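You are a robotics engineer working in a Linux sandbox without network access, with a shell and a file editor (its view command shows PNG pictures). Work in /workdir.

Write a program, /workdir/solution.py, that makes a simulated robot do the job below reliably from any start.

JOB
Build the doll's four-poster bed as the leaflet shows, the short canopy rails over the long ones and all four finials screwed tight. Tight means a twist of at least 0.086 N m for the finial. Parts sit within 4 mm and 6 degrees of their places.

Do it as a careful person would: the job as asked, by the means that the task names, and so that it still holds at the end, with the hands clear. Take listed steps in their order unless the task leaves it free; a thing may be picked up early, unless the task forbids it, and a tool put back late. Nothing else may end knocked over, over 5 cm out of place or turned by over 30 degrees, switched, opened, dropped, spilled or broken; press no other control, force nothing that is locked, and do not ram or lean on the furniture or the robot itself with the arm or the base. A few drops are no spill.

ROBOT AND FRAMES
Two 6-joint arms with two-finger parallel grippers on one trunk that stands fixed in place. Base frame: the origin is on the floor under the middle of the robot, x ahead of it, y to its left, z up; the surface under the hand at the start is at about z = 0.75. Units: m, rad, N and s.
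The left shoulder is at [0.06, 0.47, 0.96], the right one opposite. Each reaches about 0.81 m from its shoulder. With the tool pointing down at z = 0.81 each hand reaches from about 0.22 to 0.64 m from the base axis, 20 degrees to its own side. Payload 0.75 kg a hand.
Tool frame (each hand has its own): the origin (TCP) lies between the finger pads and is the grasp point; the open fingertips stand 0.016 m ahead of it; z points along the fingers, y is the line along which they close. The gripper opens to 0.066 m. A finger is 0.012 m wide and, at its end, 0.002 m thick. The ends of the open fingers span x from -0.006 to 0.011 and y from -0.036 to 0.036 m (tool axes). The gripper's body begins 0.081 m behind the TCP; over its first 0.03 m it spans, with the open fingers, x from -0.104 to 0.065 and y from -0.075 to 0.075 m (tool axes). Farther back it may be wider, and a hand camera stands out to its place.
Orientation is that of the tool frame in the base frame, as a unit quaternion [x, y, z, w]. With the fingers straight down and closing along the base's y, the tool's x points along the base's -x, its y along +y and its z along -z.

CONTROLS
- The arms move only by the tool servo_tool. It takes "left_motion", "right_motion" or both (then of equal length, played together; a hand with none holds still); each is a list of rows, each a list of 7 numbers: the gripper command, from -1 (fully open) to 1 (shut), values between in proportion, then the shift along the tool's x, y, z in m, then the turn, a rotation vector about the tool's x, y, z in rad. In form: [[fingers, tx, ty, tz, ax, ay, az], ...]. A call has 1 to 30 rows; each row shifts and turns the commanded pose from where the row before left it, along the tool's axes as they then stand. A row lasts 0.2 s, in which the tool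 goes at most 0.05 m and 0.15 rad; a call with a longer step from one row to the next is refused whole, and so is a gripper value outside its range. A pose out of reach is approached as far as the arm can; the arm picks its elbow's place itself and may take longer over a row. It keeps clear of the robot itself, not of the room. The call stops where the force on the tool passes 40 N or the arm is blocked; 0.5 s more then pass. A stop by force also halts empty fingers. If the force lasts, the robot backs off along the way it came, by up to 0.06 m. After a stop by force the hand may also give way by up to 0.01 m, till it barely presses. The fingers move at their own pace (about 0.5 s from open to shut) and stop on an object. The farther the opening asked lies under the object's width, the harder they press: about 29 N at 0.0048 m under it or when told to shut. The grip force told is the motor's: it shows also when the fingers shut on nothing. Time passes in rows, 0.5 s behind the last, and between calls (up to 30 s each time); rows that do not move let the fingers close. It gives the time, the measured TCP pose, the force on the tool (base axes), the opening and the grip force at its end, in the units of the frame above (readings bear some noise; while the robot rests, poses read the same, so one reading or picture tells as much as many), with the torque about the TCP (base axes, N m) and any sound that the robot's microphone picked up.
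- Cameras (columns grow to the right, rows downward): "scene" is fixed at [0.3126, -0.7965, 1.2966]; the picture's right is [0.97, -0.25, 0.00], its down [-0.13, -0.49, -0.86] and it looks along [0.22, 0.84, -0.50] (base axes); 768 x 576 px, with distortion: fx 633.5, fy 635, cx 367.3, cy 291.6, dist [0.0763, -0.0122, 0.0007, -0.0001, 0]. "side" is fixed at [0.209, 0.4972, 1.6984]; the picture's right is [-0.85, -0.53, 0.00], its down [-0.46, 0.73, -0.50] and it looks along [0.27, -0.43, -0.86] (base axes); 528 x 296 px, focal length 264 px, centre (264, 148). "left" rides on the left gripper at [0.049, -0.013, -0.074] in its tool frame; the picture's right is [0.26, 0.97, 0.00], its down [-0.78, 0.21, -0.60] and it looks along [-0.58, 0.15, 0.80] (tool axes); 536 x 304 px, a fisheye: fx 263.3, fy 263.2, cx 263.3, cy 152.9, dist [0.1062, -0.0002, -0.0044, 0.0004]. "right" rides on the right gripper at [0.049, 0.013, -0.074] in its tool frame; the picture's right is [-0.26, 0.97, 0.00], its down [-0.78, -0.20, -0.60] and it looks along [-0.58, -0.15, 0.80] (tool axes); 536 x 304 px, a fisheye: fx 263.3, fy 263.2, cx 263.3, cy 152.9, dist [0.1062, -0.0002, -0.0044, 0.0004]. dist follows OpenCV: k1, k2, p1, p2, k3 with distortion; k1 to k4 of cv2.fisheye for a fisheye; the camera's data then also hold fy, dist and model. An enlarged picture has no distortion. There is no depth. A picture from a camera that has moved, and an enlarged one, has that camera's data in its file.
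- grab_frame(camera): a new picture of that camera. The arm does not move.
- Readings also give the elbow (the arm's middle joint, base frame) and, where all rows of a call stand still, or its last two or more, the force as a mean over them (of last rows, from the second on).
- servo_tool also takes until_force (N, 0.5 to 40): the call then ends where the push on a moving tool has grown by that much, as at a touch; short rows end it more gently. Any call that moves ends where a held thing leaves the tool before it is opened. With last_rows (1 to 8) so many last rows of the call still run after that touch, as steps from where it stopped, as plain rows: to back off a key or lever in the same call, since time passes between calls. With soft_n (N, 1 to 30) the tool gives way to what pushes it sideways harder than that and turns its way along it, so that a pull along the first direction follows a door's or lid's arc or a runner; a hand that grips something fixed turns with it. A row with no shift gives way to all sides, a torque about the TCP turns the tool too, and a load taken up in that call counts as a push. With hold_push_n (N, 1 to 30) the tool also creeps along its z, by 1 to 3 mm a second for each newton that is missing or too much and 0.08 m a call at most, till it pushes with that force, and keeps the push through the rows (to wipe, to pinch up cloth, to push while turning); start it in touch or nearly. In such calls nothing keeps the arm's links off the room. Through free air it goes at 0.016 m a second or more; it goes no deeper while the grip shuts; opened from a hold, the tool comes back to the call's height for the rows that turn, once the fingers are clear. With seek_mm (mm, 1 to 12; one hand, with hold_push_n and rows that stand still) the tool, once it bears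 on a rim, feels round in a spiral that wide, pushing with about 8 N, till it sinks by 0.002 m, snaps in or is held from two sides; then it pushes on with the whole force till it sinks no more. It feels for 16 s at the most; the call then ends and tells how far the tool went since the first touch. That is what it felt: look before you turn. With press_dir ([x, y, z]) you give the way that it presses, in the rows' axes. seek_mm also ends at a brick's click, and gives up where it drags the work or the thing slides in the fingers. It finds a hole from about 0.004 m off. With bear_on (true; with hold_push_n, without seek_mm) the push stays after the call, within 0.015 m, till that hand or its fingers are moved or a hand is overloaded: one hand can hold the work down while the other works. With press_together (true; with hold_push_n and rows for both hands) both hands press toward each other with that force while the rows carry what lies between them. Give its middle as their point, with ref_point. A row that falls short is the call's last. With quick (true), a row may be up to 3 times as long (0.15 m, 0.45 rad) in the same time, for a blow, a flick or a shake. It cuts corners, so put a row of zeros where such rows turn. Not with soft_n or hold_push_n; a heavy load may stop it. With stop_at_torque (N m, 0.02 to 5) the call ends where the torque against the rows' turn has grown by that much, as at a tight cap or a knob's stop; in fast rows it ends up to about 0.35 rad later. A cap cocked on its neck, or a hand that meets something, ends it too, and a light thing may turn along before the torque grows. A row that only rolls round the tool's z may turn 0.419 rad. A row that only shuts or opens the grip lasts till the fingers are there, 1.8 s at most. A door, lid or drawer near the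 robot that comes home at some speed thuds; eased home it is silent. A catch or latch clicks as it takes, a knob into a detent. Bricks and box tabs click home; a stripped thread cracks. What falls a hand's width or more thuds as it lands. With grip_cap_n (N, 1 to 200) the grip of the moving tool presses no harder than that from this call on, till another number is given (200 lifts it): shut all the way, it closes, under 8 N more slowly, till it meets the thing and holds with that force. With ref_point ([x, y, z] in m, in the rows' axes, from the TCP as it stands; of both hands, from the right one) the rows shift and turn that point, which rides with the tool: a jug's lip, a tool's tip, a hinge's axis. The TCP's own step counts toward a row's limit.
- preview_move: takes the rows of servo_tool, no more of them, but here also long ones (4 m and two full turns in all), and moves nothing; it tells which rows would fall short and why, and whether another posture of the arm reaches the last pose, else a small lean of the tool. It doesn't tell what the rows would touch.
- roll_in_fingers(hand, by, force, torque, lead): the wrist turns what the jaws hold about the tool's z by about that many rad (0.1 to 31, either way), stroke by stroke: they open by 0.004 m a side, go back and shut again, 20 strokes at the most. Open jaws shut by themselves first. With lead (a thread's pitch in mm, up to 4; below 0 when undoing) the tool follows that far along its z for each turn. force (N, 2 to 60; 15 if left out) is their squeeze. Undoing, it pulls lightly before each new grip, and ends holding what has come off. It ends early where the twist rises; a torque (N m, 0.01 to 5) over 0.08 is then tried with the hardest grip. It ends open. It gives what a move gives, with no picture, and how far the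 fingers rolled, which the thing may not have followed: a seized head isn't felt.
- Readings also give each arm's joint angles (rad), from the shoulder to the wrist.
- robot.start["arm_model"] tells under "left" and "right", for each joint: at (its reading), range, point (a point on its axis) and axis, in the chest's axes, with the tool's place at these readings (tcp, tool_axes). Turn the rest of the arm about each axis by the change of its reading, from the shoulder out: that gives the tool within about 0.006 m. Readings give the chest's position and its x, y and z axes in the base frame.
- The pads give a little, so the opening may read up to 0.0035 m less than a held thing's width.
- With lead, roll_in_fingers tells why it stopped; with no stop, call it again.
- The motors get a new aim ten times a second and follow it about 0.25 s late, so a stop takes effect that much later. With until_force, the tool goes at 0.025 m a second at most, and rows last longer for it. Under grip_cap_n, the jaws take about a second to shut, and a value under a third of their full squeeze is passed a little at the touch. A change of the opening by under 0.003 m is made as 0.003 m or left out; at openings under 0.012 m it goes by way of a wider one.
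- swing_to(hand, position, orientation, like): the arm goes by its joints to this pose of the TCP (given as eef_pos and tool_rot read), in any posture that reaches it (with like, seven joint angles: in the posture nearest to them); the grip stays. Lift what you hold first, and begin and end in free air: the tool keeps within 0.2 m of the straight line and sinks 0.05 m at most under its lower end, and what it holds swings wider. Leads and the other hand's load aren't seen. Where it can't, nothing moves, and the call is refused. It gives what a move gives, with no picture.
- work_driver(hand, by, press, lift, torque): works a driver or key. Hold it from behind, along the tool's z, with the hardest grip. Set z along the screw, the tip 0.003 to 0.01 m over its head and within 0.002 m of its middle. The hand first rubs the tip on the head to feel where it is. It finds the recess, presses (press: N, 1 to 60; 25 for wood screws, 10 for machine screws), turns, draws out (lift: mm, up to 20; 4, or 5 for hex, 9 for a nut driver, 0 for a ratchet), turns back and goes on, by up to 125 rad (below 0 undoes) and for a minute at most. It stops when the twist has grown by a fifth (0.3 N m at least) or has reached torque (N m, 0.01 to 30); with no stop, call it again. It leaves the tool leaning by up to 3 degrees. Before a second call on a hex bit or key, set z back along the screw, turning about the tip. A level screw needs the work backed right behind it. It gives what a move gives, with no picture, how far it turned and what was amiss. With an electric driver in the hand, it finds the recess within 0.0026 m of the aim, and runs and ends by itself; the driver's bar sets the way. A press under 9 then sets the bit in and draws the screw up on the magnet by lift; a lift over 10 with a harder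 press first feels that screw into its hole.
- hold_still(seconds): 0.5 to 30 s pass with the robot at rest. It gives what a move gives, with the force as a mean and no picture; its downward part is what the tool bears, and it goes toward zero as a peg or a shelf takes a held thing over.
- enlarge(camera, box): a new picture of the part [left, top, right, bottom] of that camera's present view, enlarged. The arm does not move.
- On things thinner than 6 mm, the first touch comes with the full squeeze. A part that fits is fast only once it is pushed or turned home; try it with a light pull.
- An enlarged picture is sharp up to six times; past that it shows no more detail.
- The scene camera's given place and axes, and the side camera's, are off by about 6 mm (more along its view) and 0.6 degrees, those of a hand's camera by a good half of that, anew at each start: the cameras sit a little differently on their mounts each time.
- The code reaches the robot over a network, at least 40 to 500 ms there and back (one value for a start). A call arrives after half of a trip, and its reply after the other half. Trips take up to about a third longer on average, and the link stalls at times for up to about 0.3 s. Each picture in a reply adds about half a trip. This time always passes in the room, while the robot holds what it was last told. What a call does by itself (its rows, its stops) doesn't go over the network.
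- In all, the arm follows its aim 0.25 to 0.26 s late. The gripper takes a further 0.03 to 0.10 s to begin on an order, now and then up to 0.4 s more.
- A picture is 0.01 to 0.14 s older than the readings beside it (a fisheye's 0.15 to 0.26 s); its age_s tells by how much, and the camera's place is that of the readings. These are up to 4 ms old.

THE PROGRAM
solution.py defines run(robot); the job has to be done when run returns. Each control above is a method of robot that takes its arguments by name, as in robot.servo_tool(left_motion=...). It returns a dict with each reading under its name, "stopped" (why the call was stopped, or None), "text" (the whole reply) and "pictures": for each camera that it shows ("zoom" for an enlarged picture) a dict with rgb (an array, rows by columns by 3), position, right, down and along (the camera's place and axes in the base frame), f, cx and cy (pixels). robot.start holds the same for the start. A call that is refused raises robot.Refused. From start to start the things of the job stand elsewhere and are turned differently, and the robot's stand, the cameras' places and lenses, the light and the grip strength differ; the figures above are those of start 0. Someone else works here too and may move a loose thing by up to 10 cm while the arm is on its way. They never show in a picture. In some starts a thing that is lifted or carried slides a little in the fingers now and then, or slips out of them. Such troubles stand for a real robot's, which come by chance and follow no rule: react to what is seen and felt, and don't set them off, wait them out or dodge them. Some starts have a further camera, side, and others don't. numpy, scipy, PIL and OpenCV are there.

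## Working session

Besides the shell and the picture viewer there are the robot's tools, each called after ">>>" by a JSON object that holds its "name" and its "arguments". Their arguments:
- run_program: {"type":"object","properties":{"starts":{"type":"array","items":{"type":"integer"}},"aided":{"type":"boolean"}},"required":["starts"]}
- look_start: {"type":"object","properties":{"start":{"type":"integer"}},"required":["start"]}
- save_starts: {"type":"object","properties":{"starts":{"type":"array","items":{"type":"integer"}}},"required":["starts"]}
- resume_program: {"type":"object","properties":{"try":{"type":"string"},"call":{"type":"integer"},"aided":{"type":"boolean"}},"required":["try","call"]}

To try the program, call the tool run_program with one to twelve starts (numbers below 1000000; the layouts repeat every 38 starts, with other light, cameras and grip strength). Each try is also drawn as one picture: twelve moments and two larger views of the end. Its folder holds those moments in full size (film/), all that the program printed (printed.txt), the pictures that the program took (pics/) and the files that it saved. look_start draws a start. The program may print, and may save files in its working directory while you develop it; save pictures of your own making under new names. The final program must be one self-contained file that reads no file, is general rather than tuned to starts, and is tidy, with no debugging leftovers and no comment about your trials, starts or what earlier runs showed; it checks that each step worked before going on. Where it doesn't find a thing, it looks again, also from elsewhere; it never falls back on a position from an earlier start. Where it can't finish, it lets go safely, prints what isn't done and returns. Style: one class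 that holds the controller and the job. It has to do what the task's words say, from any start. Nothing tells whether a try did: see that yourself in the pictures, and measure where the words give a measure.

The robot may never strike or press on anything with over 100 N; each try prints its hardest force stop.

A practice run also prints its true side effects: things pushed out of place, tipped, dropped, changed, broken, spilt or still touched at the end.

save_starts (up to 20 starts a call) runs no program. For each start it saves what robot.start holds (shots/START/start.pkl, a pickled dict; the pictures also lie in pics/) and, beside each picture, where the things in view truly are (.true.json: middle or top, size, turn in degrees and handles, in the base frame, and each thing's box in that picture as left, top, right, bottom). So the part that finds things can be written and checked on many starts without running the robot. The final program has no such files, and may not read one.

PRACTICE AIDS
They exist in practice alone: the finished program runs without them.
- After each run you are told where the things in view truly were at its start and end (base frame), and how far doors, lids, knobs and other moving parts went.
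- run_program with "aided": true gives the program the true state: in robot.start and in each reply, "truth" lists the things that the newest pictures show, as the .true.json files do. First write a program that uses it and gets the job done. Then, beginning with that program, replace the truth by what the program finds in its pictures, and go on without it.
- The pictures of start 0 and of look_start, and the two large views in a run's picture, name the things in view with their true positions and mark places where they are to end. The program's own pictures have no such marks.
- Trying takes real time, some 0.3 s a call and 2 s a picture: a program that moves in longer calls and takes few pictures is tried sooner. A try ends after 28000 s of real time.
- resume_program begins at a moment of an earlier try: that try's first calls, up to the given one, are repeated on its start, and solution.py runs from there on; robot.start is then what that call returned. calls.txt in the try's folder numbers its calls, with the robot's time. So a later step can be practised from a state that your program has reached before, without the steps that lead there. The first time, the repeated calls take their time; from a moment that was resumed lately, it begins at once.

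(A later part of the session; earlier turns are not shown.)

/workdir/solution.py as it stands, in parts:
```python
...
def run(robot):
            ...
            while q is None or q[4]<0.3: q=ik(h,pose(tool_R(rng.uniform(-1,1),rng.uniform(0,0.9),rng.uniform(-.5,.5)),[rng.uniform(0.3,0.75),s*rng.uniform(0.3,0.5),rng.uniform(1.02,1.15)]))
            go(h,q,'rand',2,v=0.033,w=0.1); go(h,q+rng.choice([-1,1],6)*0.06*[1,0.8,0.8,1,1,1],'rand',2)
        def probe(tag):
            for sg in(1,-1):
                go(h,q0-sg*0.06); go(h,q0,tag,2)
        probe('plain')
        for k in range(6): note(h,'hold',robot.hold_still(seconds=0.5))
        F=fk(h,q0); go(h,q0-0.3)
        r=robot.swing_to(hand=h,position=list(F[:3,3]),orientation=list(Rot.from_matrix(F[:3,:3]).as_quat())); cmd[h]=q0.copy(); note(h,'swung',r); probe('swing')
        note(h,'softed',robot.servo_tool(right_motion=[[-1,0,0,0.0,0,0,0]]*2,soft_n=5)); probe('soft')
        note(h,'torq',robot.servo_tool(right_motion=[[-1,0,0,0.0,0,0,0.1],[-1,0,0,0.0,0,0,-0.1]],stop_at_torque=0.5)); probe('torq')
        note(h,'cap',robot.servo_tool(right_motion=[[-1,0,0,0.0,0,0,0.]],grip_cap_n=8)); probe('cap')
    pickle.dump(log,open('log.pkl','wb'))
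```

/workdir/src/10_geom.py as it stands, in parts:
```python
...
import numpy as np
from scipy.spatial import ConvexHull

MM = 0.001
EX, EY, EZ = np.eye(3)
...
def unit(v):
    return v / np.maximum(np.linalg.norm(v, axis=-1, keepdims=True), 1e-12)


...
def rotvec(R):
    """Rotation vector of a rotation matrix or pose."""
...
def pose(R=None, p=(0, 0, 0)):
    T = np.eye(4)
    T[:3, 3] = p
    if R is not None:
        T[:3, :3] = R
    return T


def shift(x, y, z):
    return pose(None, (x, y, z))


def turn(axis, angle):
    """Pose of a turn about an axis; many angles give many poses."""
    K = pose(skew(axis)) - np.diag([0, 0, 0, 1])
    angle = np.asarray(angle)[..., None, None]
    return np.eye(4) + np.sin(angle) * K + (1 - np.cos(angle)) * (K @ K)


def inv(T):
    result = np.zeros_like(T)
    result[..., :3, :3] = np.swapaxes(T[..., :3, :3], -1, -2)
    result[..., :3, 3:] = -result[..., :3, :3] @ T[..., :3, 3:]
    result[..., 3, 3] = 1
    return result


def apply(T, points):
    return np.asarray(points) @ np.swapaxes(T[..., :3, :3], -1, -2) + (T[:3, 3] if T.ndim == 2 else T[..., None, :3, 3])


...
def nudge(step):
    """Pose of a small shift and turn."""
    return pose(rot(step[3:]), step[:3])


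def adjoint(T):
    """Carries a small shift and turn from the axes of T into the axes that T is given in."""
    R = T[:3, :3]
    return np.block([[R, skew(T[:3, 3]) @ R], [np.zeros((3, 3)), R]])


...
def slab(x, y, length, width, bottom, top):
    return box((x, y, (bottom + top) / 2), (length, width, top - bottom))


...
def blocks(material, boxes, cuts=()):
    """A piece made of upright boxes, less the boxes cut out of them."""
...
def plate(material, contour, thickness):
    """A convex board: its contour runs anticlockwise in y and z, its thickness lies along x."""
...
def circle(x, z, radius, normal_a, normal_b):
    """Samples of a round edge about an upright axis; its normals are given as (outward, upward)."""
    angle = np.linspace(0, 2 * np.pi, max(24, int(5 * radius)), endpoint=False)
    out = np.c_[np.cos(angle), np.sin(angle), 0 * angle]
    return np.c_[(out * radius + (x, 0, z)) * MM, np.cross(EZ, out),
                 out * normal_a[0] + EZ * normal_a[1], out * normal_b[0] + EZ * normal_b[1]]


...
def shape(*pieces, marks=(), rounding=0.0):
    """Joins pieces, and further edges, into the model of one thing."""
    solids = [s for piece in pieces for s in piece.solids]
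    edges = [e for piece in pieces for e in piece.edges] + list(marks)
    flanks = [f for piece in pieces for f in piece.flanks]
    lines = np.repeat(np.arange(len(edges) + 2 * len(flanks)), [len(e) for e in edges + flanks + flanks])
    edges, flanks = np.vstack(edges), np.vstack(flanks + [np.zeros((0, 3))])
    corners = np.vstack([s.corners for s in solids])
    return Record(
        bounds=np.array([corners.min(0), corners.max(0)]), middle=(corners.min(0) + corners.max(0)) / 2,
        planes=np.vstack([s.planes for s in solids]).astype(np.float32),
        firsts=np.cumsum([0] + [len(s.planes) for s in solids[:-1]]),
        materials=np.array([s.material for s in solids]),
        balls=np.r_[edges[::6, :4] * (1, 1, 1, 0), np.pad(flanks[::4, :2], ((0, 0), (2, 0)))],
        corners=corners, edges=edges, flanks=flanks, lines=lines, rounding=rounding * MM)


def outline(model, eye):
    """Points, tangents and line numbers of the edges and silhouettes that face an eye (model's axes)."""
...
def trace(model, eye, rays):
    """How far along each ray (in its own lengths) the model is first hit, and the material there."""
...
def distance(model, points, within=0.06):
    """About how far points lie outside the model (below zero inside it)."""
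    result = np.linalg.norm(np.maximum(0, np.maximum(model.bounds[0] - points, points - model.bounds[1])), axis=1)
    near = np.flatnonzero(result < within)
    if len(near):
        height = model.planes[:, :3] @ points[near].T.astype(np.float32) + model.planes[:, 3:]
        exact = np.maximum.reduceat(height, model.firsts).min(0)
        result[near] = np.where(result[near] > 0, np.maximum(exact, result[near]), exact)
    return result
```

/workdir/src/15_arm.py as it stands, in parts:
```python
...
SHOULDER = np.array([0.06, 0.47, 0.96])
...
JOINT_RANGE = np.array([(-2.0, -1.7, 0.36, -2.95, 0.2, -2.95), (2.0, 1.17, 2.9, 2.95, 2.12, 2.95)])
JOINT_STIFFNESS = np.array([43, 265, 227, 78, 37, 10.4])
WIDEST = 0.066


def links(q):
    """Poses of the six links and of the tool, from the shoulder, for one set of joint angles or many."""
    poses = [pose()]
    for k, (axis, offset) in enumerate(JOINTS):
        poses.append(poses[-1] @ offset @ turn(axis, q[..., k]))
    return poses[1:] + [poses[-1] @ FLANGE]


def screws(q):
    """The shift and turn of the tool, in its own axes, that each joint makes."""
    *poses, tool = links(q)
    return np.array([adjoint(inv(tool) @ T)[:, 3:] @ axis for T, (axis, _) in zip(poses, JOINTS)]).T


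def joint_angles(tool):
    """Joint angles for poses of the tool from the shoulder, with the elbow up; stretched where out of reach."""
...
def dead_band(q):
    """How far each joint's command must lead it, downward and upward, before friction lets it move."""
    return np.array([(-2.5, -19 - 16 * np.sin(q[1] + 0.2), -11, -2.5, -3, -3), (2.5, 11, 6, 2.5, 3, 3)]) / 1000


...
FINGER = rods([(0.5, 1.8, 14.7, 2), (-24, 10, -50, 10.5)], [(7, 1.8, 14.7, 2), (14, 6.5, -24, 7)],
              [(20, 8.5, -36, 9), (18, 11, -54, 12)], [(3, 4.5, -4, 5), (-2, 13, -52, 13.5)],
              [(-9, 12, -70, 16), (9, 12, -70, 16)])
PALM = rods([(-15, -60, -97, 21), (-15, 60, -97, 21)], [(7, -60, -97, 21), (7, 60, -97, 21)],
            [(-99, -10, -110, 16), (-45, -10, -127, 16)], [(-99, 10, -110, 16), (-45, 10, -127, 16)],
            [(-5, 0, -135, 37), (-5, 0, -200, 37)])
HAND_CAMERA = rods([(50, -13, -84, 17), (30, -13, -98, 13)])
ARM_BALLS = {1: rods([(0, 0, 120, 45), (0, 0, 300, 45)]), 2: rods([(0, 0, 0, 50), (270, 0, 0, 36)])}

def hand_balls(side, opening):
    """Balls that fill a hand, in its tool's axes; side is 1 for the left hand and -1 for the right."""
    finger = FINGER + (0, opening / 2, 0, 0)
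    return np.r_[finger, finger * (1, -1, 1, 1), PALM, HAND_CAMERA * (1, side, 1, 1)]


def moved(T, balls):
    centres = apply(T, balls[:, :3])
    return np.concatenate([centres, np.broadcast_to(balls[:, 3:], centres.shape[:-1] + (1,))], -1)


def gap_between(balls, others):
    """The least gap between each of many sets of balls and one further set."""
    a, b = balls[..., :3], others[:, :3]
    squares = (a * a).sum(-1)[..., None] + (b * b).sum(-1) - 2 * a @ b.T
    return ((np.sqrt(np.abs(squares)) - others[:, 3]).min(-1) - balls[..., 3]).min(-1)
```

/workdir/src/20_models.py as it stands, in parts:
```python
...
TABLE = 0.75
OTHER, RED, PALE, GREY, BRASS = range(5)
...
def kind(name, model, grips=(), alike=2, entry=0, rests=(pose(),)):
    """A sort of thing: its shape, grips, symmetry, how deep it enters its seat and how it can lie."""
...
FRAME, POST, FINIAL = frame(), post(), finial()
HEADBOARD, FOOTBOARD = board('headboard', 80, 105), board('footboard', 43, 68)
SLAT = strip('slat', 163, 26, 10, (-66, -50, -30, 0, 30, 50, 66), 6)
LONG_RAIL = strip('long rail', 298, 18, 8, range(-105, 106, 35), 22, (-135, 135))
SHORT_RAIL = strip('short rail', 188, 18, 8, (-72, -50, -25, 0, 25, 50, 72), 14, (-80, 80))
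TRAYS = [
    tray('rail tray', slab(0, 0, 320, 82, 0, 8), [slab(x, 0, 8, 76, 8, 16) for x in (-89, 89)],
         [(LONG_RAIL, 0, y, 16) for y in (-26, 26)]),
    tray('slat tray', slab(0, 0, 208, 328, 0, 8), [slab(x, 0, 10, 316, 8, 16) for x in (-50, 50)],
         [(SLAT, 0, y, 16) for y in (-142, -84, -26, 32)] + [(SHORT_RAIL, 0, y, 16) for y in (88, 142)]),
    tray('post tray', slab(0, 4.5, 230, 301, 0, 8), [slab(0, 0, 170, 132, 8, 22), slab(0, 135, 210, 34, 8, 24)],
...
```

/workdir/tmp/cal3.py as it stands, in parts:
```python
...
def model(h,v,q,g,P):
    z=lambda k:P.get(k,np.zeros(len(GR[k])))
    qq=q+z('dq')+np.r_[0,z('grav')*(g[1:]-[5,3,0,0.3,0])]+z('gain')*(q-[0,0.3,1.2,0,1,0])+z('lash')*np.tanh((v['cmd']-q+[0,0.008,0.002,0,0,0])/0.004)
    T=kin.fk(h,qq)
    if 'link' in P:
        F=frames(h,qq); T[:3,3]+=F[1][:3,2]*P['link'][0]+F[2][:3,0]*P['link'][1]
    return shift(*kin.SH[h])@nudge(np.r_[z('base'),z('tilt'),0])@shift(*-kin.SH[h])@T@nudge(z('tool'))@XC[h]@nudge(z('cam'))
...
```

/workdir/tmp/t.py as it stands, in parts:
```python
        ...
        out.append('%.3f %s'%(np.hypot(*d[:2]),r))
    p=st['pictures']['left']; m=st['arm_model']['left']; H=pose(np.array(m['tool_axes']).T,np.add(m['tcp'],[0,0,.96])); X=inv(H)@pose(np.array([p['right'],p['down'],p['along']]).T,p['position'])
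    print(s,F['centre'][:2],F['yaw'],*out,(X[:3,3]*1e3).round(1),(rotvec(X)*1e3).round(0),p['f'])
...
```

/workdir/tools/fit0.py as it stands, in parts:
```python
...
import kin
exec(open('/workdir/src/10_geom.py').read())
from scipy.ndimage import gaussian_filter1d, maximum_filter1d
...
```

```bash
cd /workdir && python3 - <<'E'
s=open('src/10_geom.py').read()
s=s.replace('''from scipy.spatial import ConvexHull
''','''from scipy.linalg import block_diag
from scipy.spatial import ConvexHull
from scipy.spatial.transform import Rotation
''')
s=s.replace('''def adjoint(T):''','''def twist(T):
    """The shift and turn that make up a pose."""
    return np.r_[T[:3, 3], rotvec(T)]


def adjoint(T):''')
s=s.replace("materials=np.array([s.material for s in solids]),","materials=np.array([s.material for s in solids]), boxes=np.array([len(s.planes) == 6 for s in solids]),")
s=s.replace('''        exact = np.maximum.reduceat(height, model.firsts).min(0)
''','''        beyond = np.maximum.reduceat(height, model.firsts)
        diagonal = np.sqrt(np.add.reduceat(np.maximum(height, 0) ** 2, model.firsts))
        exact = np.where(model.boxes[:, None] & (beyond > 0), diagonal, beyond).min(0)
''')
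open('src/10_geom.py','w').write(s)
s=open('src/15_arm.py').read()
s=s.replace('''WIDEST = 0.066
''','''READING_NOISE = np.array([0.1, 0.1, 0.1, 1, 1, 1]) / 1000
WIDEST = 0.066
CAMERA_MOUNTS = {'left': nudge(np.array([48.75, -12.75, -74.54, -543.8, -418.4, 1264.5]) / 1000),
                 'right': nudge(np.array([47.8, 13.36, -73.84, -447.9, -582.5, 1759.1]) / 1000)}
''')
a=s.index('def hand_balls'); b=s.index('def gap_between')
s=s[:a]+'''def hand_balls(side, opening):
    """Balls that fill a hand, in its tool's axes; side is 1 for the left hand and -1 for the right."""
    shut = np.r_[FINGER, FINGER * (1, -1, 1, 1), PALM, HAND_CAMERA * (1, side, 1, 1)]
    slide = np.zeros_like(shut)
    slide[:2 * len(FINGER), 1] = np.repeat([0.5, -0.5], len(FINGER))
    return shut + np.multiply.outer(opening, slide)


def moved(T, balls):
    centres = apply(T, balls[..., :3])
    return np.concatenate([centres, np.broadcast_to(balls[..., 3:], centres.shape[:-1] + (1,))], -1)


'''+s[b:]
open('src/15_arm.py','w').write(s)
s=open('src/20_models.py').read()
s+='''ROBOT_STAND = kind('stand', shape(blocks(OTHER, [slab(-100, 0, 580, 1400, 0, 835)])))
LEAFLET = kind('leaflet', shape(plate(OTHER, [(140, 0), (340, 0), (295, 280), (280, 280)], 500)))
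'''
open('src/20_models.py','w').write(s)
E
cat > src/25_pictures.py <<'E'


# ---------------------------------------------------------------- pictures

TONE_AXES = np.array([(1, -1, 0), (0, 0.6, -0.6), (0.1, 0.1, 0.1)], np.float32)
COLOURS = np.array([(205, 182, 152), (130, 80, 60), (240, 212, 155), (122, 132, 132), (160, 125, 50)])
TONES = np.log(COLOURS + 12) @ TONE_AXES.T


def fisheye(lens, rays):
    """Pixels of a fisheye picture that rays (x/z, y/z) fall on."""
    radius = np.linalg.norm(rays, axis=1, keepdims=True) + 1e-9
    angle = np.arctan(radius)
    bent = angle * np.polyval([*lens['dist'][::-1], 1], angle ** 2)
    return rays / radius * bent * lens['f'] + (lens['cx'], lens['cy'])


def project(view, points):
    return points[..., :2] / np.maximum(points[..., 2:], MM) * view.f + view.centre


def sight_rays(view, pixels):
    return np.c_[(pixels - view.centre) / view.f, np.ones(len(pixels))]


def ball_depths(view, balls):
    """How far off the nearest ball (camera's axes) is, at every fourth pixel."""
    rows, columns = np.mgrid[1.5:view.size[1]:4, 1.5:view.size[0]:4]
    rays = unit(sight_rays(view, np.c_[columns.ravel(), rows.ravel()])).astype(np.float32)
    reach = np.linalg.norm(balls[:, :3], axis=1)
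    depth = np.full(len(rays), 9, np.float32)
    for k in np.argsort(-reach):
        if balls[k, 2] > balls[k, 3]:
            depth[rays @ balls[k, :3].astype(np.float32) > np.sqrt(reach[k] ** 2 - balls[k, 3] ** 2)] = reach[k]
    return cv2.erode(depth.reshape(rows.shape), np.ones((3, 3)))


def slopes(view, level):
    """The change of tone across and down a picture that is halved in size so many times."""
    if level not in view.slopes:
        tones = view.tones
        for _ in range(level):
            tones = cv2.pyrDown(tones)
        both = np.dstack([cv2.Sobel(tones, -1, 1, 0, scale=0.35), cv2.Sobel(tones, -1, 0, 1, scale=0.35)])
        fingers = (view.arm_depth < 0.11).astype(np.float32)
        both[cv2.resize(fingers, tones.shape[1::-1], interpolation=cv2.INTER_AREA) > 0.1] = 0
        both[[0, -1]] = both[:, [0, -1]] = 0
        view.slopes[level] = both
    return view.slopes[level]


def evidence(view, marks, pixels, level):
    """How well the picture bears out each of many placings (pixels) of a set of edge marks."""
    field = slopes(view, level)
    height, width, _ = field.shape
    at = np.clip(np.rint(pixels / 2 ** level), 0, (width - 1, height - 1)).astype(np.int32)
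    found = field.reshape(-1, 6).take((at[..., 1] * width + at[..., 0]).T, axis=0)
    expected = marks.contrast / ((marks.contrast ** 2).sum(1, keepdims=True) + 1e-9)
    across, along = (np.kron(way[:, :, None], np.eye(3)) for way in (marks.normal, marks.tangent))
    change = found @ np.dstack([across, along, across @ expected[:, :, None]]).astype(np.float32)
    energy = change[..., :6] ** 2 @ np.repeat(np.eye(2, dtype=np.float32), 3, 0)
    edged = (energy[..., 0] - energy[..., 1]) / (energy[..., 0] + energy[..., 1] + 0.003)
    return (0.5 * edged + np.clip(change[..., 6], -0.4, 0.7)).mean(0)


def coarse_step(view, marks, doubt, random):
    """The likeliest shift and turn of a thing within its doubt, by a search that narrows step by step."""
    root = np.linalg.cholesky(doubt + 1e-14 * np.eye(6))
    _, reach, ways = np.linalg.svd((marks.flow @ root).reshape(-1, 6) / np.sqrt(len(marks.flow)), full_matrices=False)
    root, best, scale = root @ ways.T, np.zeros((1, 6)), 1.4 * reach[0]
    flow = (marks.flow @ root).reshape(-1, 6)
    while scale > 0.7:
        sizes = np.minimum(1.4 if len(best) == 1 else 0.7, scale / reach) * (reach > 0.2 * scale)
        count = 800 if len(best) == 1 else 360
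        tries = np.r_[best, np.resize(best, (count, 6)) + random.standard_normal((count, 6)) * sizes]
        level = int(np.clip(np.log2(scale / 1.1), 0, 4))
        score = evidence(view, marks, marks.pixel + (tries @ flow.T).reshape(len(tries), -1, 2), level)
        best = tries[np.argsort(0.004 * (tries ** 2).sum(1) - score)[:8]]
        scale *= 0.4 if count == 800 else 0.7
    return root @ best[0]


def edge_peaks(view, marks, span=7):
    """Offsets along each mark's normal and the strength of the edges that lie there."""
    offsets = np.arange(-span - 2, span + 3)
    line = marks.pixel[:, None] + marks.normal[:, None] * offsets[:, None]
    colours = np.mean([cv2.remap(view.image, (line + side * marks.tangent[:, None]).astype(np.float32), None,
                                 cv2.INTER_LINEAR, borderMode=cv2.BORDER_REPLICATE) for side in (-2, 0, 2)], 0)
    change = np.linalg.norm(colours[:, 2:] - colours[:, :-2], axis=2)
    before, here, after = change[:, :-2], change[:, 1:-1], change[:, 2:]
    between = np.clip(0.5 * (before - after) / np.minimum(before - 2 * here + after, -1e-6), -1, 1)
    return offsets[2:-2] + between, here * ((here >= before) & (here > after) & (here > 5))


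def fine_step(view, marks, doubt, start, slack):
    """Fits marks, which lie at a first step from a thing's believed pose, to the nearest edges."""
    offsets, strength = edge_peaks(view, marks)
    each = np.arange(len(offsets))
    rates = np.c_[np.einsum('ij,ijk->ik', marks.normal, marks.flow), marks.outward * marks.scale]
    tolerance = np.hypot(0.7, 0.3 * MM * marks.scale)
    _, line, counts = np.unique(marks.line, return_inverse=True, return_counts=True)
    trust = 1 / (0.4 ** 2 + counts[line] * (0.15 ** 2 + (0.12 * MM * marks.scale) ** 2))
    prior = np.linalg.inv(block_diag(doubt + 1e-14 * np.eye(6), (0.25 * MM) ** 2))
    step = start = np.r_[start, 0]
    for width in np.geomspace(slack, 1, 8):
        expected = rates @ (step - start)
        near = np.exp(-0.5 * ((offsets - expected[:, None]) / (width * tolerance[:, None])) ** 2)
        chosen = (np.sqrt(strength) * near).argmax(1)
        miss = np.where(strength[each, chosen] > 0, (offsets[each, chosen] - expected) / tolerance, 99)
        weight = trust * np.minimum(1, strength[each, chosen] / 20) / (1 + (miss / (0.9 * width)) ** 2) ** 2
        information = (rates.T * weight) @ rates
        pull = (rates.T * weight) @ (offsets[each, chosen] + rates @ start)
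        step = np.linalg.solve(information + prior, pull)
    swell = information[:6, 6] / (information[6, 6] + prior[6, 6])
    matched = (np.abs(miss) < 1) * np.sqrt(strength[each, chosen] / np.maximum(strength.max(1), 12))
    return Record(step=step[:6], information=information[:6, :6] - np.outer(swell, information[6, :6]),
                  pull=pull[:6] - swell * pull[6], surprise=np.sqrt(step @ prior @ step), marks=marks, matched=matched,
                  quality=np.average(matched, weights=0.4 + marks.contrast.any(1)))


def subset(marks, chosen):
    return Record(**{name: values[chosen] for name, values in vars(marks).items()})


def thinned(marks, count):
    return subset(marks, np.unique(np.linspace(0, len(marks.pixel) - 1, count).astype(int)))
E
cat > src/30_belief.py <<'E'


class BedBuilder:
    """Controls both arms and builds the bed.

    All poses hang in one tree (arms, cameras, trays, parts) and share one covariance, so that each
    picture corrects the arms' own errors as well as the places of the things that it shows.
    """

    def __init__(self, robot):
        self.robot = robot
        self.random = np.random.default_rng(0)
        self.nodes, self.things, self.covariance = [], [], np.zeros((0, 0))
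        self.arms = [self.add_arm('left', 1), self.add_arm('right', -1)]
        self.keep_outs = [self.add_node(None, pose(), 0, kind=ROBOT_STAND)]
        self.floor = TABLE + 0.22
        self.frame = None
        self.read(robot.start)

    # ------------------------------------------------------------ what is believed

    def add_node(self, parent, place, doubt, **more):
        """A pose in its parent's axes; doubts are given in mm and mrad."""
        number = len(self.nodes)
        node = Record(number=number, parent=parent, place=place, screws=np.eye(6),
                      states=slice(6 * number, 6 * number + 6), **more)
        self.covariance = block_diag(self.covariance, np.diag((np.ones(6) * doubt / 1000) ** 2))
        self.nodes.append(node)
        return node

    def add_arm(self, name, side):
        shoulder = SHOULDER * (1, side, 1)
        base = self.add_node(None, shift(*shoulder), (6, 6, 1.5, 7, 7, 1))
        joints = self.add_node(base, pose(), (18, 10, 8, 50, 30, 35))
        tool = self.add_node(joints, pose(), 0)
        camera = self.add_node(tool, CAMERA_MOUNTS[name], (3.5, 3, 5, 5, 5, 4))
        lens = {key: self.robot.start['pictures'][name][key] for key in ('f', 'cx', 'cy', 'dist')}
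        lens['size'] = self.robot.start['pictures'][name]['rgb'].shape[1::-1]
        return Record(name=name, side=side, shoulder=shoulder, signs=np.array([-side, 1, 1, -side, 1, -side]),
                      base=base, joints=joints, tool=tool, camera=camera, lens=lens,
                      offsets=np.zeros(6), q=np.zeros(6), aim=None, opening=WIDEST, grip=WIDEST, load=None)

    def add_thing(self, sort, parent, place, doubt):
        self.things.append(self.add_node(parent, place, doubt, kind=sort))
        return self.things[-1]

    def other(self, arm):
        return self.arms[arm is self.arms[0]]

    def where(self, node):
        return pose() if node is None else self.where(node.parent) @ node.place

    def family(self, thing):
        return [thing] + [other for other in self.things if other.parent is thing]

    def sensitivity(self, node):
        """How a node's pose in the base frame changes with all the states."""
        if node is None:
            return np.zeros((6, len(self.covariance)))
        rates = self.sensitivity(node.parent)
        rates[:, node.states] = adjoint(self.where(node)) @ node.screws
        return rates

    def relation(self, node, reference):
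        """How a node's pose against another changes with all the states, in the node's own axes."""
        return adjoint(inv(self.where(node))) @ (self.sensitivity(node) - self.sensitivity(reference))

    def attach(self, node, parent):
        change = np.eye(len(self.covariance))
        change[node.states] = self.relation(node, parent)
        self.covariance = change @ self.covariance @ change.T
        node.place, node.parent = inv(self.where(parent)) @ self.where(node), parent

    def looseness(self, node, doubt, about=None):
        """The covariance of a node that may have moved about a pose (else about its middle, in base axes)."""
        if about is None:
            about = shift(*apply(self.where(node), node.kind.model.middle))
        root = adjoint(inv(self.where(node)) @ about) * np.divide(doubt, 1000)
        return root @ root.T

    def loosen(self, node, doubt, about=None):
        self.covariance[node.states, node.states] += self.looseness(node, doubt, about)

    def reset(self, node, parent, place, doubt):
        node.parent, node.place = parent, place
        self.covariance[node.states] = self.covariance[:, node.states] = 0
        self.covariance[node.states, node.states] = np.diag((np.ones(6) * doubt / 1000) ** 2)

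    def learn(self, rates, information, pull):
        """Takes in a measurement of one relation, given in information form."""
        shared = self.covariance @ rates.T
        gain = shared @ np.linalg.inv(np.eye(6) + information @ rates @ shared)
        change = gain @ pull
        self.covariance -= gain @ information @ shared.T
        self.covariance = (self.covariance + self.covariance.T) / 2 + np.diag((0.06 * change) ** 2)
        for node in self.nodes:
            node.place = node.place @ nudge(change[node.states])
        for arm in self.arms:
            arm.offsets = arm.offsets + change[arm.joints.states]
            self.pose_joints(arm)

    def assume(self, node, reference, place, doubt, about=pose()):
        """Takes in that a node has a place against another, to within a doubt about a pose on the node."""
        information = np.diag((1000 / np.array(doubt)) ** 2)
        miss = twist(inv(self.where(node) @ about) @ self.where(reference) @ place @ about)
        self.learn(adjoint(inv(about)) @ self.relation(node, reference), information, information @ miss)

    @staticmethod
    def pose_joints(arm):
        arm.joints.place, arm.joints.screws = links(arm.q + arm.offsets)[-1], screws(arm.q + arm.offsets)

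    def read(self, reply):
        """Takes in the readings of a reply; the tool's pose refines the coarser joint angles."""
        for arm in self.arms:
            q = np.delete(reply[f'{arm.name}_joint angles'], 2) * arm.signs
            tool = pose(Rotation.from_quat(reply[f'{arm.name}_tool_rot']).as_matrix(),
                        reply[f'{arm.name}_eef_pos'] - arm.shoulder)
            rates, miss = screws(q) / READING_NOISE[:, None], twist(inv(links(q)[-1]) @ tool) / READING_NOISE
            q += np.linalg.solve(rates.T @ rates + np.eye(6) / 0.0006 ** 2, rates.T @ miss)
            fresh = min(1, np.abs(q - arm.q).max() / 0.1)
            if fresh > 0.02:
                kept = np.sqrt(1 - fresh)
                self.covariance[arm.tool.states] *= kept
                self.covariance[:, arm.tool.states] *= kept
                self.covariance[arm.tool.states, arm.tool.states] += fresh * np.diag(np.repeat([0.2e-3, 1.3e-3], 3) ** 2)
                arm.tool.place = nudge(kept * twist(arm.tool.place))
            arm.q, arm.opening = q, reply[f'{arm.name}_opening']
            if arm.aim is None:
                arm.aim = q
            self.pose_joints(arm)
        return reply
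E
cat > src/40_seeing.py <<'E'

    # ------------------------------------------------------------ seeing

    def photograph(self, arm, points):
        """An enlarged picture from a hand's camera that takes in some points."""
        local = apply(inv(self.where(arm.camera)), points)
        rays = np.clip(local[:, :2] / np.maximum(local[:, 2:], 0.02), (-1.1, -1.3), (1.1, 0.8))
        middle = np.clip((rays.min(0) + rays.max(0)) / 2, (-0.7, -0.58), (0.7, 0.58))
        half = max(1.15 * np.abs(rays - middle).max(), 0.06 / max(np.median(local[:, 2]), 0.06), 0.18)
        ends = np.clip(fisheye(arm.lens, middle + [(-half, 0), (half, 0)]), 3, np.subtract(arm.lens['size'], 3))
        box = [int(v) for v in np.r_[ends.min(0) - 2, ends.max(0) + 3]]
        return self.develop(arm, self.read(self.robot.enlarge(camera=arm.name, box=box))['pictures']['zoom'])

    def develop(self, arm, picture):
        axes = Rotation.from_matrix(np.transpose([picture[key] for key in ('right', 'down', 'along')])).as_matrix()
        mount = inv(links(arm.q)[-1]) @ pose(axes, picture['position'] - arm.shoulder)
        image = cv2.GaussianBlur(picture['rgb'].astype(np.float32), (0, 0), 0.7)
        view = Record(arm=arm, lens=inv(CAMERA_MOUNTS[arm.name]) @ mount, f=picture['f'], image=image,
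                      centre=np.array([picture['cx'], picture['cy']]) - 0.5, size=np.array(image.shape[1::-1]),
                      tones=cv2.transform(np.log(image + 12), TONE_AXES), slopes={})
        balls = np.vstack([self.balls(each, each.q, each.opening) for each in self.arms])
        view.arm_depth = ball_depths(view, moved(inv(self.eye(view)), balls))
        return view

    def eye(self, view):
        return self.where(view.arm.camera) @ view.lens

    def cast(self, origin, rays, things):
        """How far along each ray a thing is first hit, its material and its number."""
        depth, material, owner = np.full(len(rays), np.inf), np.zeros(len(rays), int), np.full(len(rays), -1)
        for thing in things:
            back = inv(self.where(thing))
            hit, stuff = trace(thing.kind.model, apply(back, origin), rays @ back[:3, :3].T)
            nearer = hit < depth
            depth[nearer], material[nearer], owner[nearer] = hit[nearer], stuff[nearer], thing.number
        return depth, material, owner

    def marks(self, view, group, spacing, alone=False):
        """Where the edges of some things should show, and how they flow as the first of them moves."""
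        eye, root, found = self.eye(view), self.where(group[0]), []
        for thing in group:
            T = inv(eye) @ self.where(thing)
            points, tangents, lines = outline(thing.kind.model, inv(T)[:3, 3])
            found.append((apply(T, points), tangents @ T[:3, :3].T, lines + 1000 * thing.number))
        point, tangent, line = map(np.concatenate, zip(*found))
        pixel = project(view, point)
        marks = Record(point=point, pixel=pixel, line=line, tangent=unit(project(view, point + 1e-4 * tangent) - pixel))
        keep = np.zeros(len(line), bool)
        cell = np.clip(pixel // spacing, -400, 400).astype(int)
        keep[np.unique(line * 10 ** 6 + cell @ (1000, 1), return_index=True)[1]] = True
        if not alone:
            at = np.clip(pixel, 0, view.size - 4).astype(int) // 4
            keep &= (point[:, 2] > 0.02) & ((pixel > 4) & (pixel < view.size - 5)).all(1)
            keep &= view.arm_depth[at[:, 1], at[:, 0]] > np.linalg.norm(point, axis=1)
        marks = subset(marks, keep)
        marks.normal, depth = marks.tangent[:, ::-1] * (-1, 1), marks.point[:, 2]
        marks.scale = view.f / depth
        aside = marks.normal * (1.5 + 0.4 * MM * marks.scale)[:, None]
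        rays = sight_rays(view, np.r_[marks.pixel, marks.pixel - aside, marks.pixel + aside]) @ eye[:3, :3].T
        hit, material, owner = (a.reshape(3, -1) for a in self.cast(eye[:3, 3], rays, group if alone else self.things))
        own = owner == marks.line // 1000
        marks.contrast, marks.outward = TONES[material[2]] - TONES[material[1]], own[1] * 1.0 - own[2]
        T = inv(eye) @ root
        shifts = np.dstack([np.tile(np.eye(2), (len(depth), 1, 1)), -marks.point[:, :2] / depth[:, None]])
        shifts = shifts * marks.scale[:, None, None] @ T[:3, :3]
        marks.flow = np.dstack([shifts, np.cross(apply(inv(T), marks.point)[:, None], shifts)])
        return subset(marks, (hit[0] > depth - 2 * MM) & (own | (hit > depth - 4 * MM)).all(0))

    def match(self, view, thing, doubt):
        """Fits a thing's shape to a picture, within a doubt; nothing is believed yet."""
        home, fit = thing.place, None
        marks = self.marks(view, self.family(thing), 9)
        if len(marks.pixel) >= 8:
            step = coarse_step(view, thinned(marks, 160), doubt, self.random)
            if np.abs(marks.flow @ step).mean() > 8:
                thing.place = home @ nudge(step)
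                marks = self.marks(view, self.family(thing), 9)
                if len(marks.pixel) >= 8:
                    step = twist(nudge(step) @ nudge(coarse_step(view, thinned(marks, 160), doubt / 9, self.random)))
            for slack in (2.5, 1.5):
                thing.place = home @ nudge(step)
                marks = self.marks(view, [thing], 5)
                fit = fine_step(view, marks, doubt, step, slack) if len(marks.pixel) >= 12 else None
                step = fit.step if fit else step
        thing.place = home
        return fit

    def observe(self, view, thing, stray=None):
        """Corrects the beliefs by how a thing shows in a picture; stray is how far it may have got, if it fits badly.

        Gives how well it fits, from 0 to 1, or None where it is out of sight.
        """
        rates = self.relation(thing, view.arm.camera)
        doubt, extra = rates @ self.covariance @ rates.T, 0
        fit = self.match(view, thing, doubt)
        if fit and stray is not None and (fit.quality < 0.7 or fit.surprise > 3.5):
            wider = self.match(view, thing, doubt + stray)
            if wider and wider.quality > fit.quality + (0.08 if fit.surprise < 4.5 else -0.02):
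                fit, extra = wider, stray
        if fit and fit.quality > CREDIBLE:
            self.covariance[thing.states, thing.states] += extra
            self.learn(rates, fit.information, fit.pull)
        return fit and fit.quality

    def corners(self, thing):
        return apply(self.where(thing), list(itertools.product(*thing.kind.model.bounds.T)))

    def ground(self, points, things):
        """The height of the table, or of the things on it, under some points."""
        above = np.r_[points[:, :2].mean(0), TABLE + 20]
        depth = self.cast(above, np.c_[points[:, :2], np.full(len(points), TABLE)] - above, things)[0]
        return TABLE + 20 * (1 - np.minimum(depth, 1))

    def candidates(self, view, thing, middle, extent, count):
        """The poses at rest, within an area of the table, where a picture looks most like a thing."""
        sort, group, eye, home = thing.kind, self.family(thing), self.eye(view), (thing.parent, thing.place)
        radius = np.linalg.norm(np.ptp(sort.model.bounds, axis=0)) / 2
        scale = view.f / np.linalg.norm(eye[:3, 3] - (*middle, TABLE))
        level = int(np.clip(np.round(np.log2(scale * np.clip(radius / 30, 2.5 * MM, 6 * MM))), 0, 4))
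        pitch = 1.4 * 2 ** level / scale
        spots = np.mgrid[-extent[0]:extent[0]:pitch, -extent[1]:extent[1]:pitch].reshape(2, -1).T + middle
        supports = [other for other in self.things if other not in group and len(sort.grips) and not self.holder(other)]
        spots = np.c_[spots, self.ground(spots, supports)]
        seen = project(view, apply(inv(eye), spots))
        spots, found = spots[((seen > 0) & (seen < view.size)).all(1)], []
        if not len(spots):
            return []
        centre = spots.mean(0)
        moves = ((spots - centre) @ eye[:3, :3]).astype(np.float32)
        for rest in sort.rests:
            full = 2 * np.pi / (len(sort.alike) if rest[2, 2] > 0.99 else 1)
            for yaw in np.arange(0, full, min(0.5, 2.5 * pitch / radius)):
                thing.parent, thing.place = None, shift(*centre) @ turn(EZ, yaw) @ rest
                marks = thinned(self.marks(view, group, 4, alone=True), int(np.clip(radius / MM, 30, 90)))
                score = evidence(view, marks, project(view, marks.point.astype(np.float32) + moves[:, None]), level)
                for _ in range(count):
                    k = score.argmax()
                    found.append((score[k], shift(*spots[k]) @ turn(EZ, yaw) @ rest))
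                    score[np.linalg.norm(spots - spots[k], axis=1) < 0.018] = -1
        thing.parent, thing.place = home
        best = []
        for _, place in sorted(found, key=lambda entry: -entry[0]):
            at = apply(place, sort.model.middle)
            if len(best) < count and all(np.linalg.norm(at - apply(T, sort.model.middle)) > 0.015 for T in best):
                best.append(place)
        return best

    def holder(self, thing):
        return next((arm for arm in self.arms if arm.load is thing), None)

    def viewpoints(self, arm, target, distances, rises, clear=0.025):
        """Joint angles, in free air, from which the hand's camera sees a point over its fingertips."""
        count = 2500
        aims = (shift(*target) @ turn(EZ, self.random.uniform(-np.pi, np.pi, count))
                @ turn(EY, np.pi / 2 + np.radians(self.random.uniform(*rises, count)))
                @ turn(EZ, self.random.uniform(-np.pi, np.pi, count)))
        aims[:, :3, 3] -= aims[:, :3, 2] * self.random.uniform(*distances, (count, 1))
        q = self.reach(arm, aims @ turn(EX, -0.42) @ inv(arm.camera.place))
        chosen = np.flatnonzero(self.within_range(q) & (q[:, 4] > 0.35))[:250]
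        chosen = chosen[self.clearance(arm, q[chosen], WIDEST) > clear]
        return q[chosen], aims[chosen, :3, 3]
E
cat > src/50_moving.py <<'E'

    # ------------------------------------------------------------ moving

    def reach(self, arm, tools):
        """The joint readings at which the tool truly has some poses."""
        return joint_angles(inv(self.where(arm.base)) @ tools @ inv(arm.tool.place)) - arm.offsets

    @staticmethod
    def within_range(q):
        return ((q > JOINT_RANGE[0]) & (q < JOINT_RANGE[1])).all(-1)

    def tool_at(self, arm, q):
        return self.where(arm.base) @ links(q + arm.offsets)[-1] @ arm.tool.place

    def balls(self, arm, q, opening):
        """Balls that fill an arm and its hand at some joint angles."""
        base, poses = self.where(arm.base), links(q + arm.offsets)
        return np.concatenate([moved(base @ poses[-1], hand_balls(arm.side, opening))]
                              + [moved(base @ poses[k], balls) for k, balls in ARM_BALLS.items()], -2)

    def room(self, balls, skip=()):
        """The least gap between each set of balls and the table with all that is on it."""
        points, radii = balls.reshape(-1, 4)[:, :3], 1.1 * balls.reshape(-1, 4)[:, 3]
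        gaps, reach = np.minimum(points[:, 2] - self.floor - radii, 0.03), radii + 0.03
        low, high = (points.T - reach).copy(), (points.T + reach).copy()
        for thing in self.things + self.keep_outs:
            if thing not in skip:
                corners = self.corners(thing)
                near = np.flatnonzero(((low < corners.max(0)[:, None]) & (high > corners.min(0)[:, None])).all(0))
                away = distance(thing.kind.model, apply(inv(self.where(thing)), points[near]), reach[near])
                gaps[near] = np.minimum(gaps[near], away - radii[near])
        return gaps.reshape(balls.shape[:-1]).min(-1)

    def clearance(self, arm, q, opening):
        """The least gap round an arm and its load, the other arm included, at many joint angles."""
        other, balls = self.other(arm), self.balls(arm, q, opening)
        if arm.load:
            balls = np.concatenate([balls, moved(self.tool_at(arm, q) @ arm.load.place, arm.load.kind.model.balls)], -2)
        return np.minimum(self.room(balls, [arm.load]), gap_between(balls, self.balls(other, other.q, other.opening)))

    def drive(self, arm, path, grip=None, push=(0, 0, 0), free=True, rest=1, **options):
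        """Takes the joints through a path, a row each, with the command leading them by their friction.

        A push (N, base axes) is added to the command by way of the joints' stiffness.
        """
        arm.grip = arm.grip if grip is None else grip
        lead, anchor, aims = np.clip(arm.aim - arm.q, *dead_band(arm.q)), arm.q, [arm.aim]
        for q, force in zip(path, np.broadcast_to(push, (len(path), 3))):
            moves = np.abs(q - anchor) > (0.0004, 0.0008, 0.0008, 0.002, 0.002, 0.002)
            lead = np.where(moves, np.where(q < anchor, *dead_band(q)), lead)
            anchor = np.where(moves, q, anchor)
            aim = anchor + lead + force @ links(q)[-1][:3, :3] @ screws(q)[:3] / JOINT_STIFFNESS
            step = screws(q) @ (aim - aims[-1])
            pieces = int(max(np.linalg.norm(step[:3]) / 0.046, np.linalg.norm(step[3:]) / 0.138)) + 1
            aims.extend(np.linspace(aims[-1], aim, pieces + 1)[1:])
        tools = links(np.array(aims + aims[-1:] * rest))[-1]
        rows = [[float(1 - 2 * arm.grip / WIDEST), *twist(step).tolist()] for step in inv(tools[:-1]) @ tools[1:]]
        for first in range(0, len(rows), 30):
            reply = self.read(self.robot.servo_tool(**{f'{arm.name}_motion': rows[first:first + 30]}, **options))
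            if reply['stopped']:
                arm.aim = arm.q
                return reply
        arm.aim = aims[-1] + (0.7 * (arm.q - anchor) if free else 0)
        return reply

    def glide(self, arm, tool, pace=0.012, **options):
        """Moves the tool straight to a pose."""
        start = self.where(arm.tool)
        step = twist(inv(start) @ tool)
        count = int(max(np.linalg.norm(step[:3]), 0.2 * np.linalg.norm(step[3:])) / pace) + 1
        tools = np.array([start @ nudge(step * part) for part in np.linspace(0, 1, count + 1)[1:]])
        return self.drive(arm, self.reach(arm, tools), **options)

    @staticmethod
    def between(stops, pace):
        """Joint angles along straight legs through some stops."""
        path = [stops[0]]
        for a, b in zip(stops, stops[1:]):
            steps = np.array([screws(q) @ (b - a) for q in np.linspace(a, b, 4)])
            length = max(np.linalg.norm(steps[:, :3], axis=1).max(), 0.33 * np.linalg.norm(steps[:, 3:], axis=1).max(),
                         0.15 * np.abs(b - a).max())
            path.extend(np.linspace(a, b, int(length / pace) + 2)[1:])
        return np.array(path)

    def route(self, arm, goal, opening):
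        """Stops on a clear way to some joint angles, or None."""
        ends = np.array([arm.q, goal])
        end_gaps, tools = self.clearance(arm, ends, opening), self.tool_at(arm, ends)

        def is_clear(stops, pace):
            path = self.between(stops, pace)
            gone = np.arange(len(path)) * pace
            wanted = np.minimum(0.022, np.minimum(end_gaps[0] + 0.15 * gone, end_gaps[1] + 0.15 * gone[::-1]) - 0.003)
            return (self.clearance(arm, path, opening) > wanted).all()

        def raised(k, size):
            back = unit((arm.shoulder - tools[k, :3, 3]) * (1, 1, 0))
            move = self.random.uniform(0, 1, 3) @ [EZ, 0.7 * back, -0.5 * tools[k, :3, 2]] + self.random.normal(0, 0.2, 3)
            return np.clip(self.reach(arm, shift(*move * size) @ tools[k]), *JOINT_RANGE)

        for attempt in range(150):
            size = min(0.08 + 0.006 * attempt, 0.35)
            vias = [raised(k, size) for k in (0, 1) if attempt and self.random.random() < 0.75]
            if attempt > 30 and len(vias) == 2:
                middle = np.mean(vias, 0) + self.random.normal((0, -0.3, 0, 0, 0, 0), (0.2, 0.3, 0.3, 0.5, 0.5, 0.5))
                vias.insert(1, np.clip(middle, *JOINT_RANGE))
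            if is_clear([arm.q, *vias, goal], 0.06) and is_clear([arm.q, *vias, goal], 0.012):
                return [arm.q, *vias, goal]
        return None

    def travel(self, arm, goal, grip=None):
        """Takes an arm through free air to some joint angles; the other arm makes way if it must."""
        opening, other = max(arm.opening, grip or 0), self.other(arm)
        blocked = gap_between(self.balls(arm, goal, opening), self.balls(other, other.q, other.opening)) < 0.02
        stops = None if blocked and not other.load else self.route(arm, goal, opening)
        if stops is None:
            way_out = self.route(other, self.resting(other), other.opening)
            if way_out:
                self.follow(other, way_out)
            stops = self.route(arm, goal, opening)
        if stops is None:
            raise RuntimeError(f'the {arm.name} arm finds no clear way')
        self.follow(arm, stops, grip)

    def follow(self, arm, stops, grip=None):
        path = self.between(stops, 0.01)
        slow = np.flatnonzero(self.clearance(arm, path, arm.opening) < 0.028)
        rows = np.unique(np.r_[np.arange(0, len(path), 4), slow - slow % 2, len(path) - 2, len(path) - 1])
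        reply = self.drive(arm, path[rows[1:]], grip)
        if reply['stopped']:
            raise RuntimeError(f'the {arm.name} arm was stopped: {reply["stopped"]}')

    @staticmethod
    def resting(arm):
        return np.array([-0.2 * arm.side, -0.5, 1.6, 0, 1.3, 0])
E
cat > src/60_survey.py <<'E'

    # ------------------------------------------------------------ finding the kit

    def look_from(self, arm, points, distances, rises, unlike=()):
        """Takes a hand where it sees some points well, and gives its picture."""
        q, eyes = self.viewpoints(arm, (points.min(0) + points.max(0)) / 2, distances, rises)
        if not len(q):
            return None
        other = self.other(arm)
        in_the_way = self.balls(other, other.q, other.opening)
        sights = np.pad(np.linspace(eyes, points.mean(0), 12, axis=1), ((0, 0), (0, 0), (0, 1)))
        cost = 0.15 * np.abs(q - arm.q).max(1) - 10 * np.minimum(gap_between(sights, in_the_way), 0.1)
        if len(unlike):
            cost -= np.linalg.norm((q[:, None] - unlike) * (2, 1, 1, 1, 1, 0.6), axis=2).min(1)
        self.travel(arm, q[cost.argmin()], WIDEST)
        return self.photograph(arm, points)

    def find(self, arm, thing, middle, extent):
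        """Looks for a thing in an area of the table, from several sides if need be."""
        area = np.array([(*(middle + np.multiply(extent, (x, y))), TABLE) for x in (-1, 1) for y in (-1, 1)])
        margin = 0.3 * np.ptp(thing.kind.model.bounds, axis=0).max()
        area[:, :2] += np.sign(area[:, :2] - middle) * margin
        tried = []
        for _ in range(4):
            view = self.look_from(arm, area, (0.36, 0.48), (50, 72), tried)
            tried.append(arm.q)
            fits = []
            for place in self.candidates(view, thing, middle, extent, 3) if view else ():
                self.put(thing, place)
                rates = self.relation(thing, arm.camera)
                fit = self.match(view, thing, self.narrowed(view, thing, rates @ self.covariance @ rates.T))
                if fit and fit.quality > 0.55:
                    fits.append((fit.quality, place, fit))
            if fits:
                _, place, fit = max(fits, key=lambda entry: entry[0])
                self.put(thing, place)
                self.learn(self.relation(thing, arm.camera), fit.information, fit.pull)
                return True
        return False

    def put(self, thing, place):
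        """Believes a thing to rest at about a place."""
        self.reset(thing, None, place, 0)
        self.loosen(thing, (60, 60, 5, 60, 60, 150) if len(thing.kind.grips) else (60, 60, 0.1, 0.3, 0.3, 150))

    def narrowed(self, view, thing, doubt):
        """The doubt about a thing that is known to show within some pixels of where it is believed to."""
        flow = self.marks(view, self.family(thing), 12, alone=True).flow.reshape(-1, 6)
        return np.linalg.inv(np.linalg.inv(doubt) + flow.T @ flow / len(flow) / 6 ** 2)

    def survey(self):
        """Finds the frame and the trays, and gauges each arm's errors on them."""
        left, right = self.arms
        for arm in self.arms:
            self.travel(arm, self.resting(arm))
        self.frame = self.add_thing(FRAME, None, pose(), 0)
        if not any(self.find(arm, self.frame, np.array([0.52, 0]), (0.15, 0.22)) for arm in self.arms):
            raise RuntimeError('the bed frame is not to be seen')
        for arm in self.arms:
            self.gauge(arm, [self.frame], 4)
            self.travel(arm, self.resting(arm))
        middle = self.where(self.frame)[:2, 3]
        self.keep_outs.append(self.add_node(None, shift(*middle, TABLE) @ turn(EZ, -np.pi / 2), 0, kind=LEAFLET))
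        trays = []
        for sort, arm, beside in zip(TRAYS, (left, left, right), ((-0.18, 0), (-0.05, 0.3), (-0.05, -0.3))):
            trays.append(self.add_thing(sort, None, pose(), 0))
            for part, place in sort.contents:
                self.add_thing(part, trays[-1], place, (1, 1, 0.5, 10, 10, 10))
            if not self.find(arm, trays[-1], middle + beside, (0.14, 0.14)):
                raise RuntimeError(f'the {sort.name} is not to be seen')
        self.floor = TABLE
        for arm, tray in zip(self.arms, trays[1:]):
            self.gauge(arm, [tray], 3)
            self.gauge(arm, [self.frame, trays[0]], 3)
            self.travel(arm, self.resting(arm))

    def gauge(self, arm, things, count):
        """Looks at some things from very different postures."""
        postures = [arm.q]
        for _ in range(count):
            points = np.vstack([self.corners(member) for thing in things for member in self.family(thing)])
            view = self.look_from(arm, points, (0.26, 0.42), (35, 80), postures)
            postures.append(arm.q)
            for thing in self.things if view else ():
                self.observe(view, thing)
E
cat > src/90_run.py <<'E'


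def run(robot):
    BedBuilder(robot).build()
E
sed -i 's/^TONES = .*/&\nCREDIBLE = 0.5/' src/25_pictures.py
mkdir -p dev && cat > dev/harness.py <<'E'


# ================================================================ development harness
import pickle, time, io, os, sys, traceback
cv2.setNumThreads(1)
try:
    import threadpoolctl; threadpoolctl.threadpool_limits(1)
except Exception: pass
np.set_printoptions(precision=1, suppress=True, linewidth=200)
KINDS = {k.name: k for k in [FRAME, POST, FINIAL, HEADBOARD, FOOTBOARD, SLAT, LONG_RAIL, SHORT_RAIL, ROBOT_STAND, LEAFLET] + TRAYS}
class Pk(pickle.Pickler):
    def persistent_id(self, o):
        if isinstance(o, Record) and KINDS.get(getattr(o, 'name', None)) is o: return o.name
class Un(pickle.Unpickler):
    def persistent_load(self, n): return KINDS[n]
class Spy:
    def __init__(s, robot): s.r = robot; s.start = robot.start; s.Refused = robot.Refused; s.n = 0; s.truth = {}; s.f = open('replies.pkl', 'wb'); s.last = robot.start
    def __getattr__(s, name):
        def call(**k):
            r = getattr(s.r, name)(**k); s.n += 1; s.last = r
            pickle.dump((s.n, name, k, {a: b for a, b in r.items() if a != 'pictures'}), s.f); s.f.flush()
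            if r.get('truth'): s.truth = r['truth']
            if r.get('stopped'): print('  #%d STOPPED' % s.n, r['stopped'])
            for l in r['text'].split('\n'):
                if 'sound' in l.lower() or 'heard' in l.lower(): print('  #%d' % s.n, l)
            return r
        return call
class Dev(BedBuilder):
    def __init__(self, robot, state=None):
        os.makedirs('st', exist_ok=True); os.makedirs('ov', exist_ok=True)
        if state is None: super().__init__(Spy(robot))
        else:
            self.__dict__.update(Un(open(state, 'rb')).load())
            if robot is not None: self.robot = Spy(robot); self.read(robot.start)
            else: self.robot = Record(n=0, truth={})
    def dump(self, name, **more):
        Pk(open('st/%s.pkl' % name, 'wb')).dump({**{k: v for k, v in vars(self).items() if k not in ('robot', 'fits')}, **more})
    def say(self, *a): print('#%d' % self.robot.n, *a, flush=True)
    def develop(self, arm, picture):
        if self.robot.n: self.dump('v%04d' % self.robot.n, shot=(arm.name, {k: v for k, v in picture.items() if k != 'rgb'}))
        view = super().develop(arm, picture); view.n = self.robot.n
        view.canvas = cv2.resize(picture['rgb'][..., ::-1], None, fx=2, fy=2, interpolation=cv2.INTER_CUBIC)
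        m = cv2.resize((view.arm_depth < 5).astype(np.uint8), view.canvas.shape[1::-1], interpolation=cv2.INTER_NEAREST)
        cv2.drawContours(view.canvas, cv2.findContours(m, cv2.RETR_LIST, cv2.CHAIN_APPROX_NONE)[0], -1, (255, 0, 255), 1)
        cv2.imwrite('ov/%04d.jpg' % view.n, view.canvas)
        return view
    def match(self, view, thing, doubt):
        fit = super().match(view, thing, doubt)
        if fit: fit.view, fit.thing = view, thing; self.__dict__.setdefault('fits', []).append(fit); del self.fits[:-40]
        return fit
    def paint(self, fit, used):
        for u, w in zip(fit.marks.pixel, fit.matched):
            c = ((0, 255, 0) if w > 0.3 else (255, 255, 0)) if used else (0, 0, 255)
            cv2.circle(fit.view.canvas, tuple(np.rint(((u + 0.5) * 2 - 0.5) * 4).astype(int)), 6, c, -1, cv2.LINE_AA, 2)
        cv2.imwrite('ov/%04d.jpg' % fit.view.n, fit.view.canvas)
        mid = adjoint(shift(*-fit.thing.kind.model.middle)) @ fit.step
        self.say('   see' if used else '   REJ', fit.view.arm.name[0], fit.thing.kind.name, fit.thing.number, 'n%d q%.2f s%.1f' % (len(fit.matched), fit.quality, fit.surprise), mid * 1e3)
    def learn(self, rates, information, pull):
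        for fit in getattr(self, 'fits', []):
            if fit.information is information: self.paint(fit, True)
        super().learn(rates, information, pull)
    def observe(self, view, thing, *a, **k):
        q = super().observe(view, thing, *a, **k)
        if q is not None and q <= CREDIBLE: self.paint(self.fits[-1], False)
        return q
    def report(self):
        sd = np.sqrt(np.diag(self.covariance)) * 1e3
        for a in self.arms: print(a.name, 'dq', a.offsets * 1e3, sd[a.joints.states], 'cam', twist(inv(CAMERA_MOUNTS[a.name]) @ a.camera.place) * 1e3, sd[a.camera.states], 'base', twist(shift(*-a.shoulder) @ a.base.place) * 1e3)
        for t in self.things: print(t.number, t.kind.name, apply(self.where(t), t.kind.model.middle) * 1e3, np.degrees(rotvec(self.where(t))), 'rel', twist(t.place) * 1e3)
E
cat > tools/mk.sh <<'E'
#!/bin/sh
# tools/mk.sh [dev/script.py]  -> solution.py (final if no script)
cd /workdir
if [ -n "$1" ]; then cat $(ls src/*.py | grep -v 90_run) dev/harness.py "$@" > solution.py; else cat src/*.py > solution.py; fi
cat $(ls src/*.py | grep -v 90_run) dev/harness.py > tools/lib.py
python3 -m py_compile solution.py && wc -l solution.py
E
cat > dev/survey.py <<'E'
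def run(robot):
    d = Dev(robot); t = time.process_time()
    try: d.survey()
    except Exception: traceback.print_exc(file=sys.stdout)
    d.report(); d.dump('end'); d.say('cpu', time.process_time() - t)
E
chmod +x tools/mk.sh; tools/mk.sh dev/survey.py; python3 -c "import threadpoolctl"; env | grep -i thread
```

```text
1153 solution.pyTraceback (most recent call last):
  File "<string>", line 1, in <module>
    import threadpoolctl
ModuleNotFoundError: No module named 'threadpoolctl'
```

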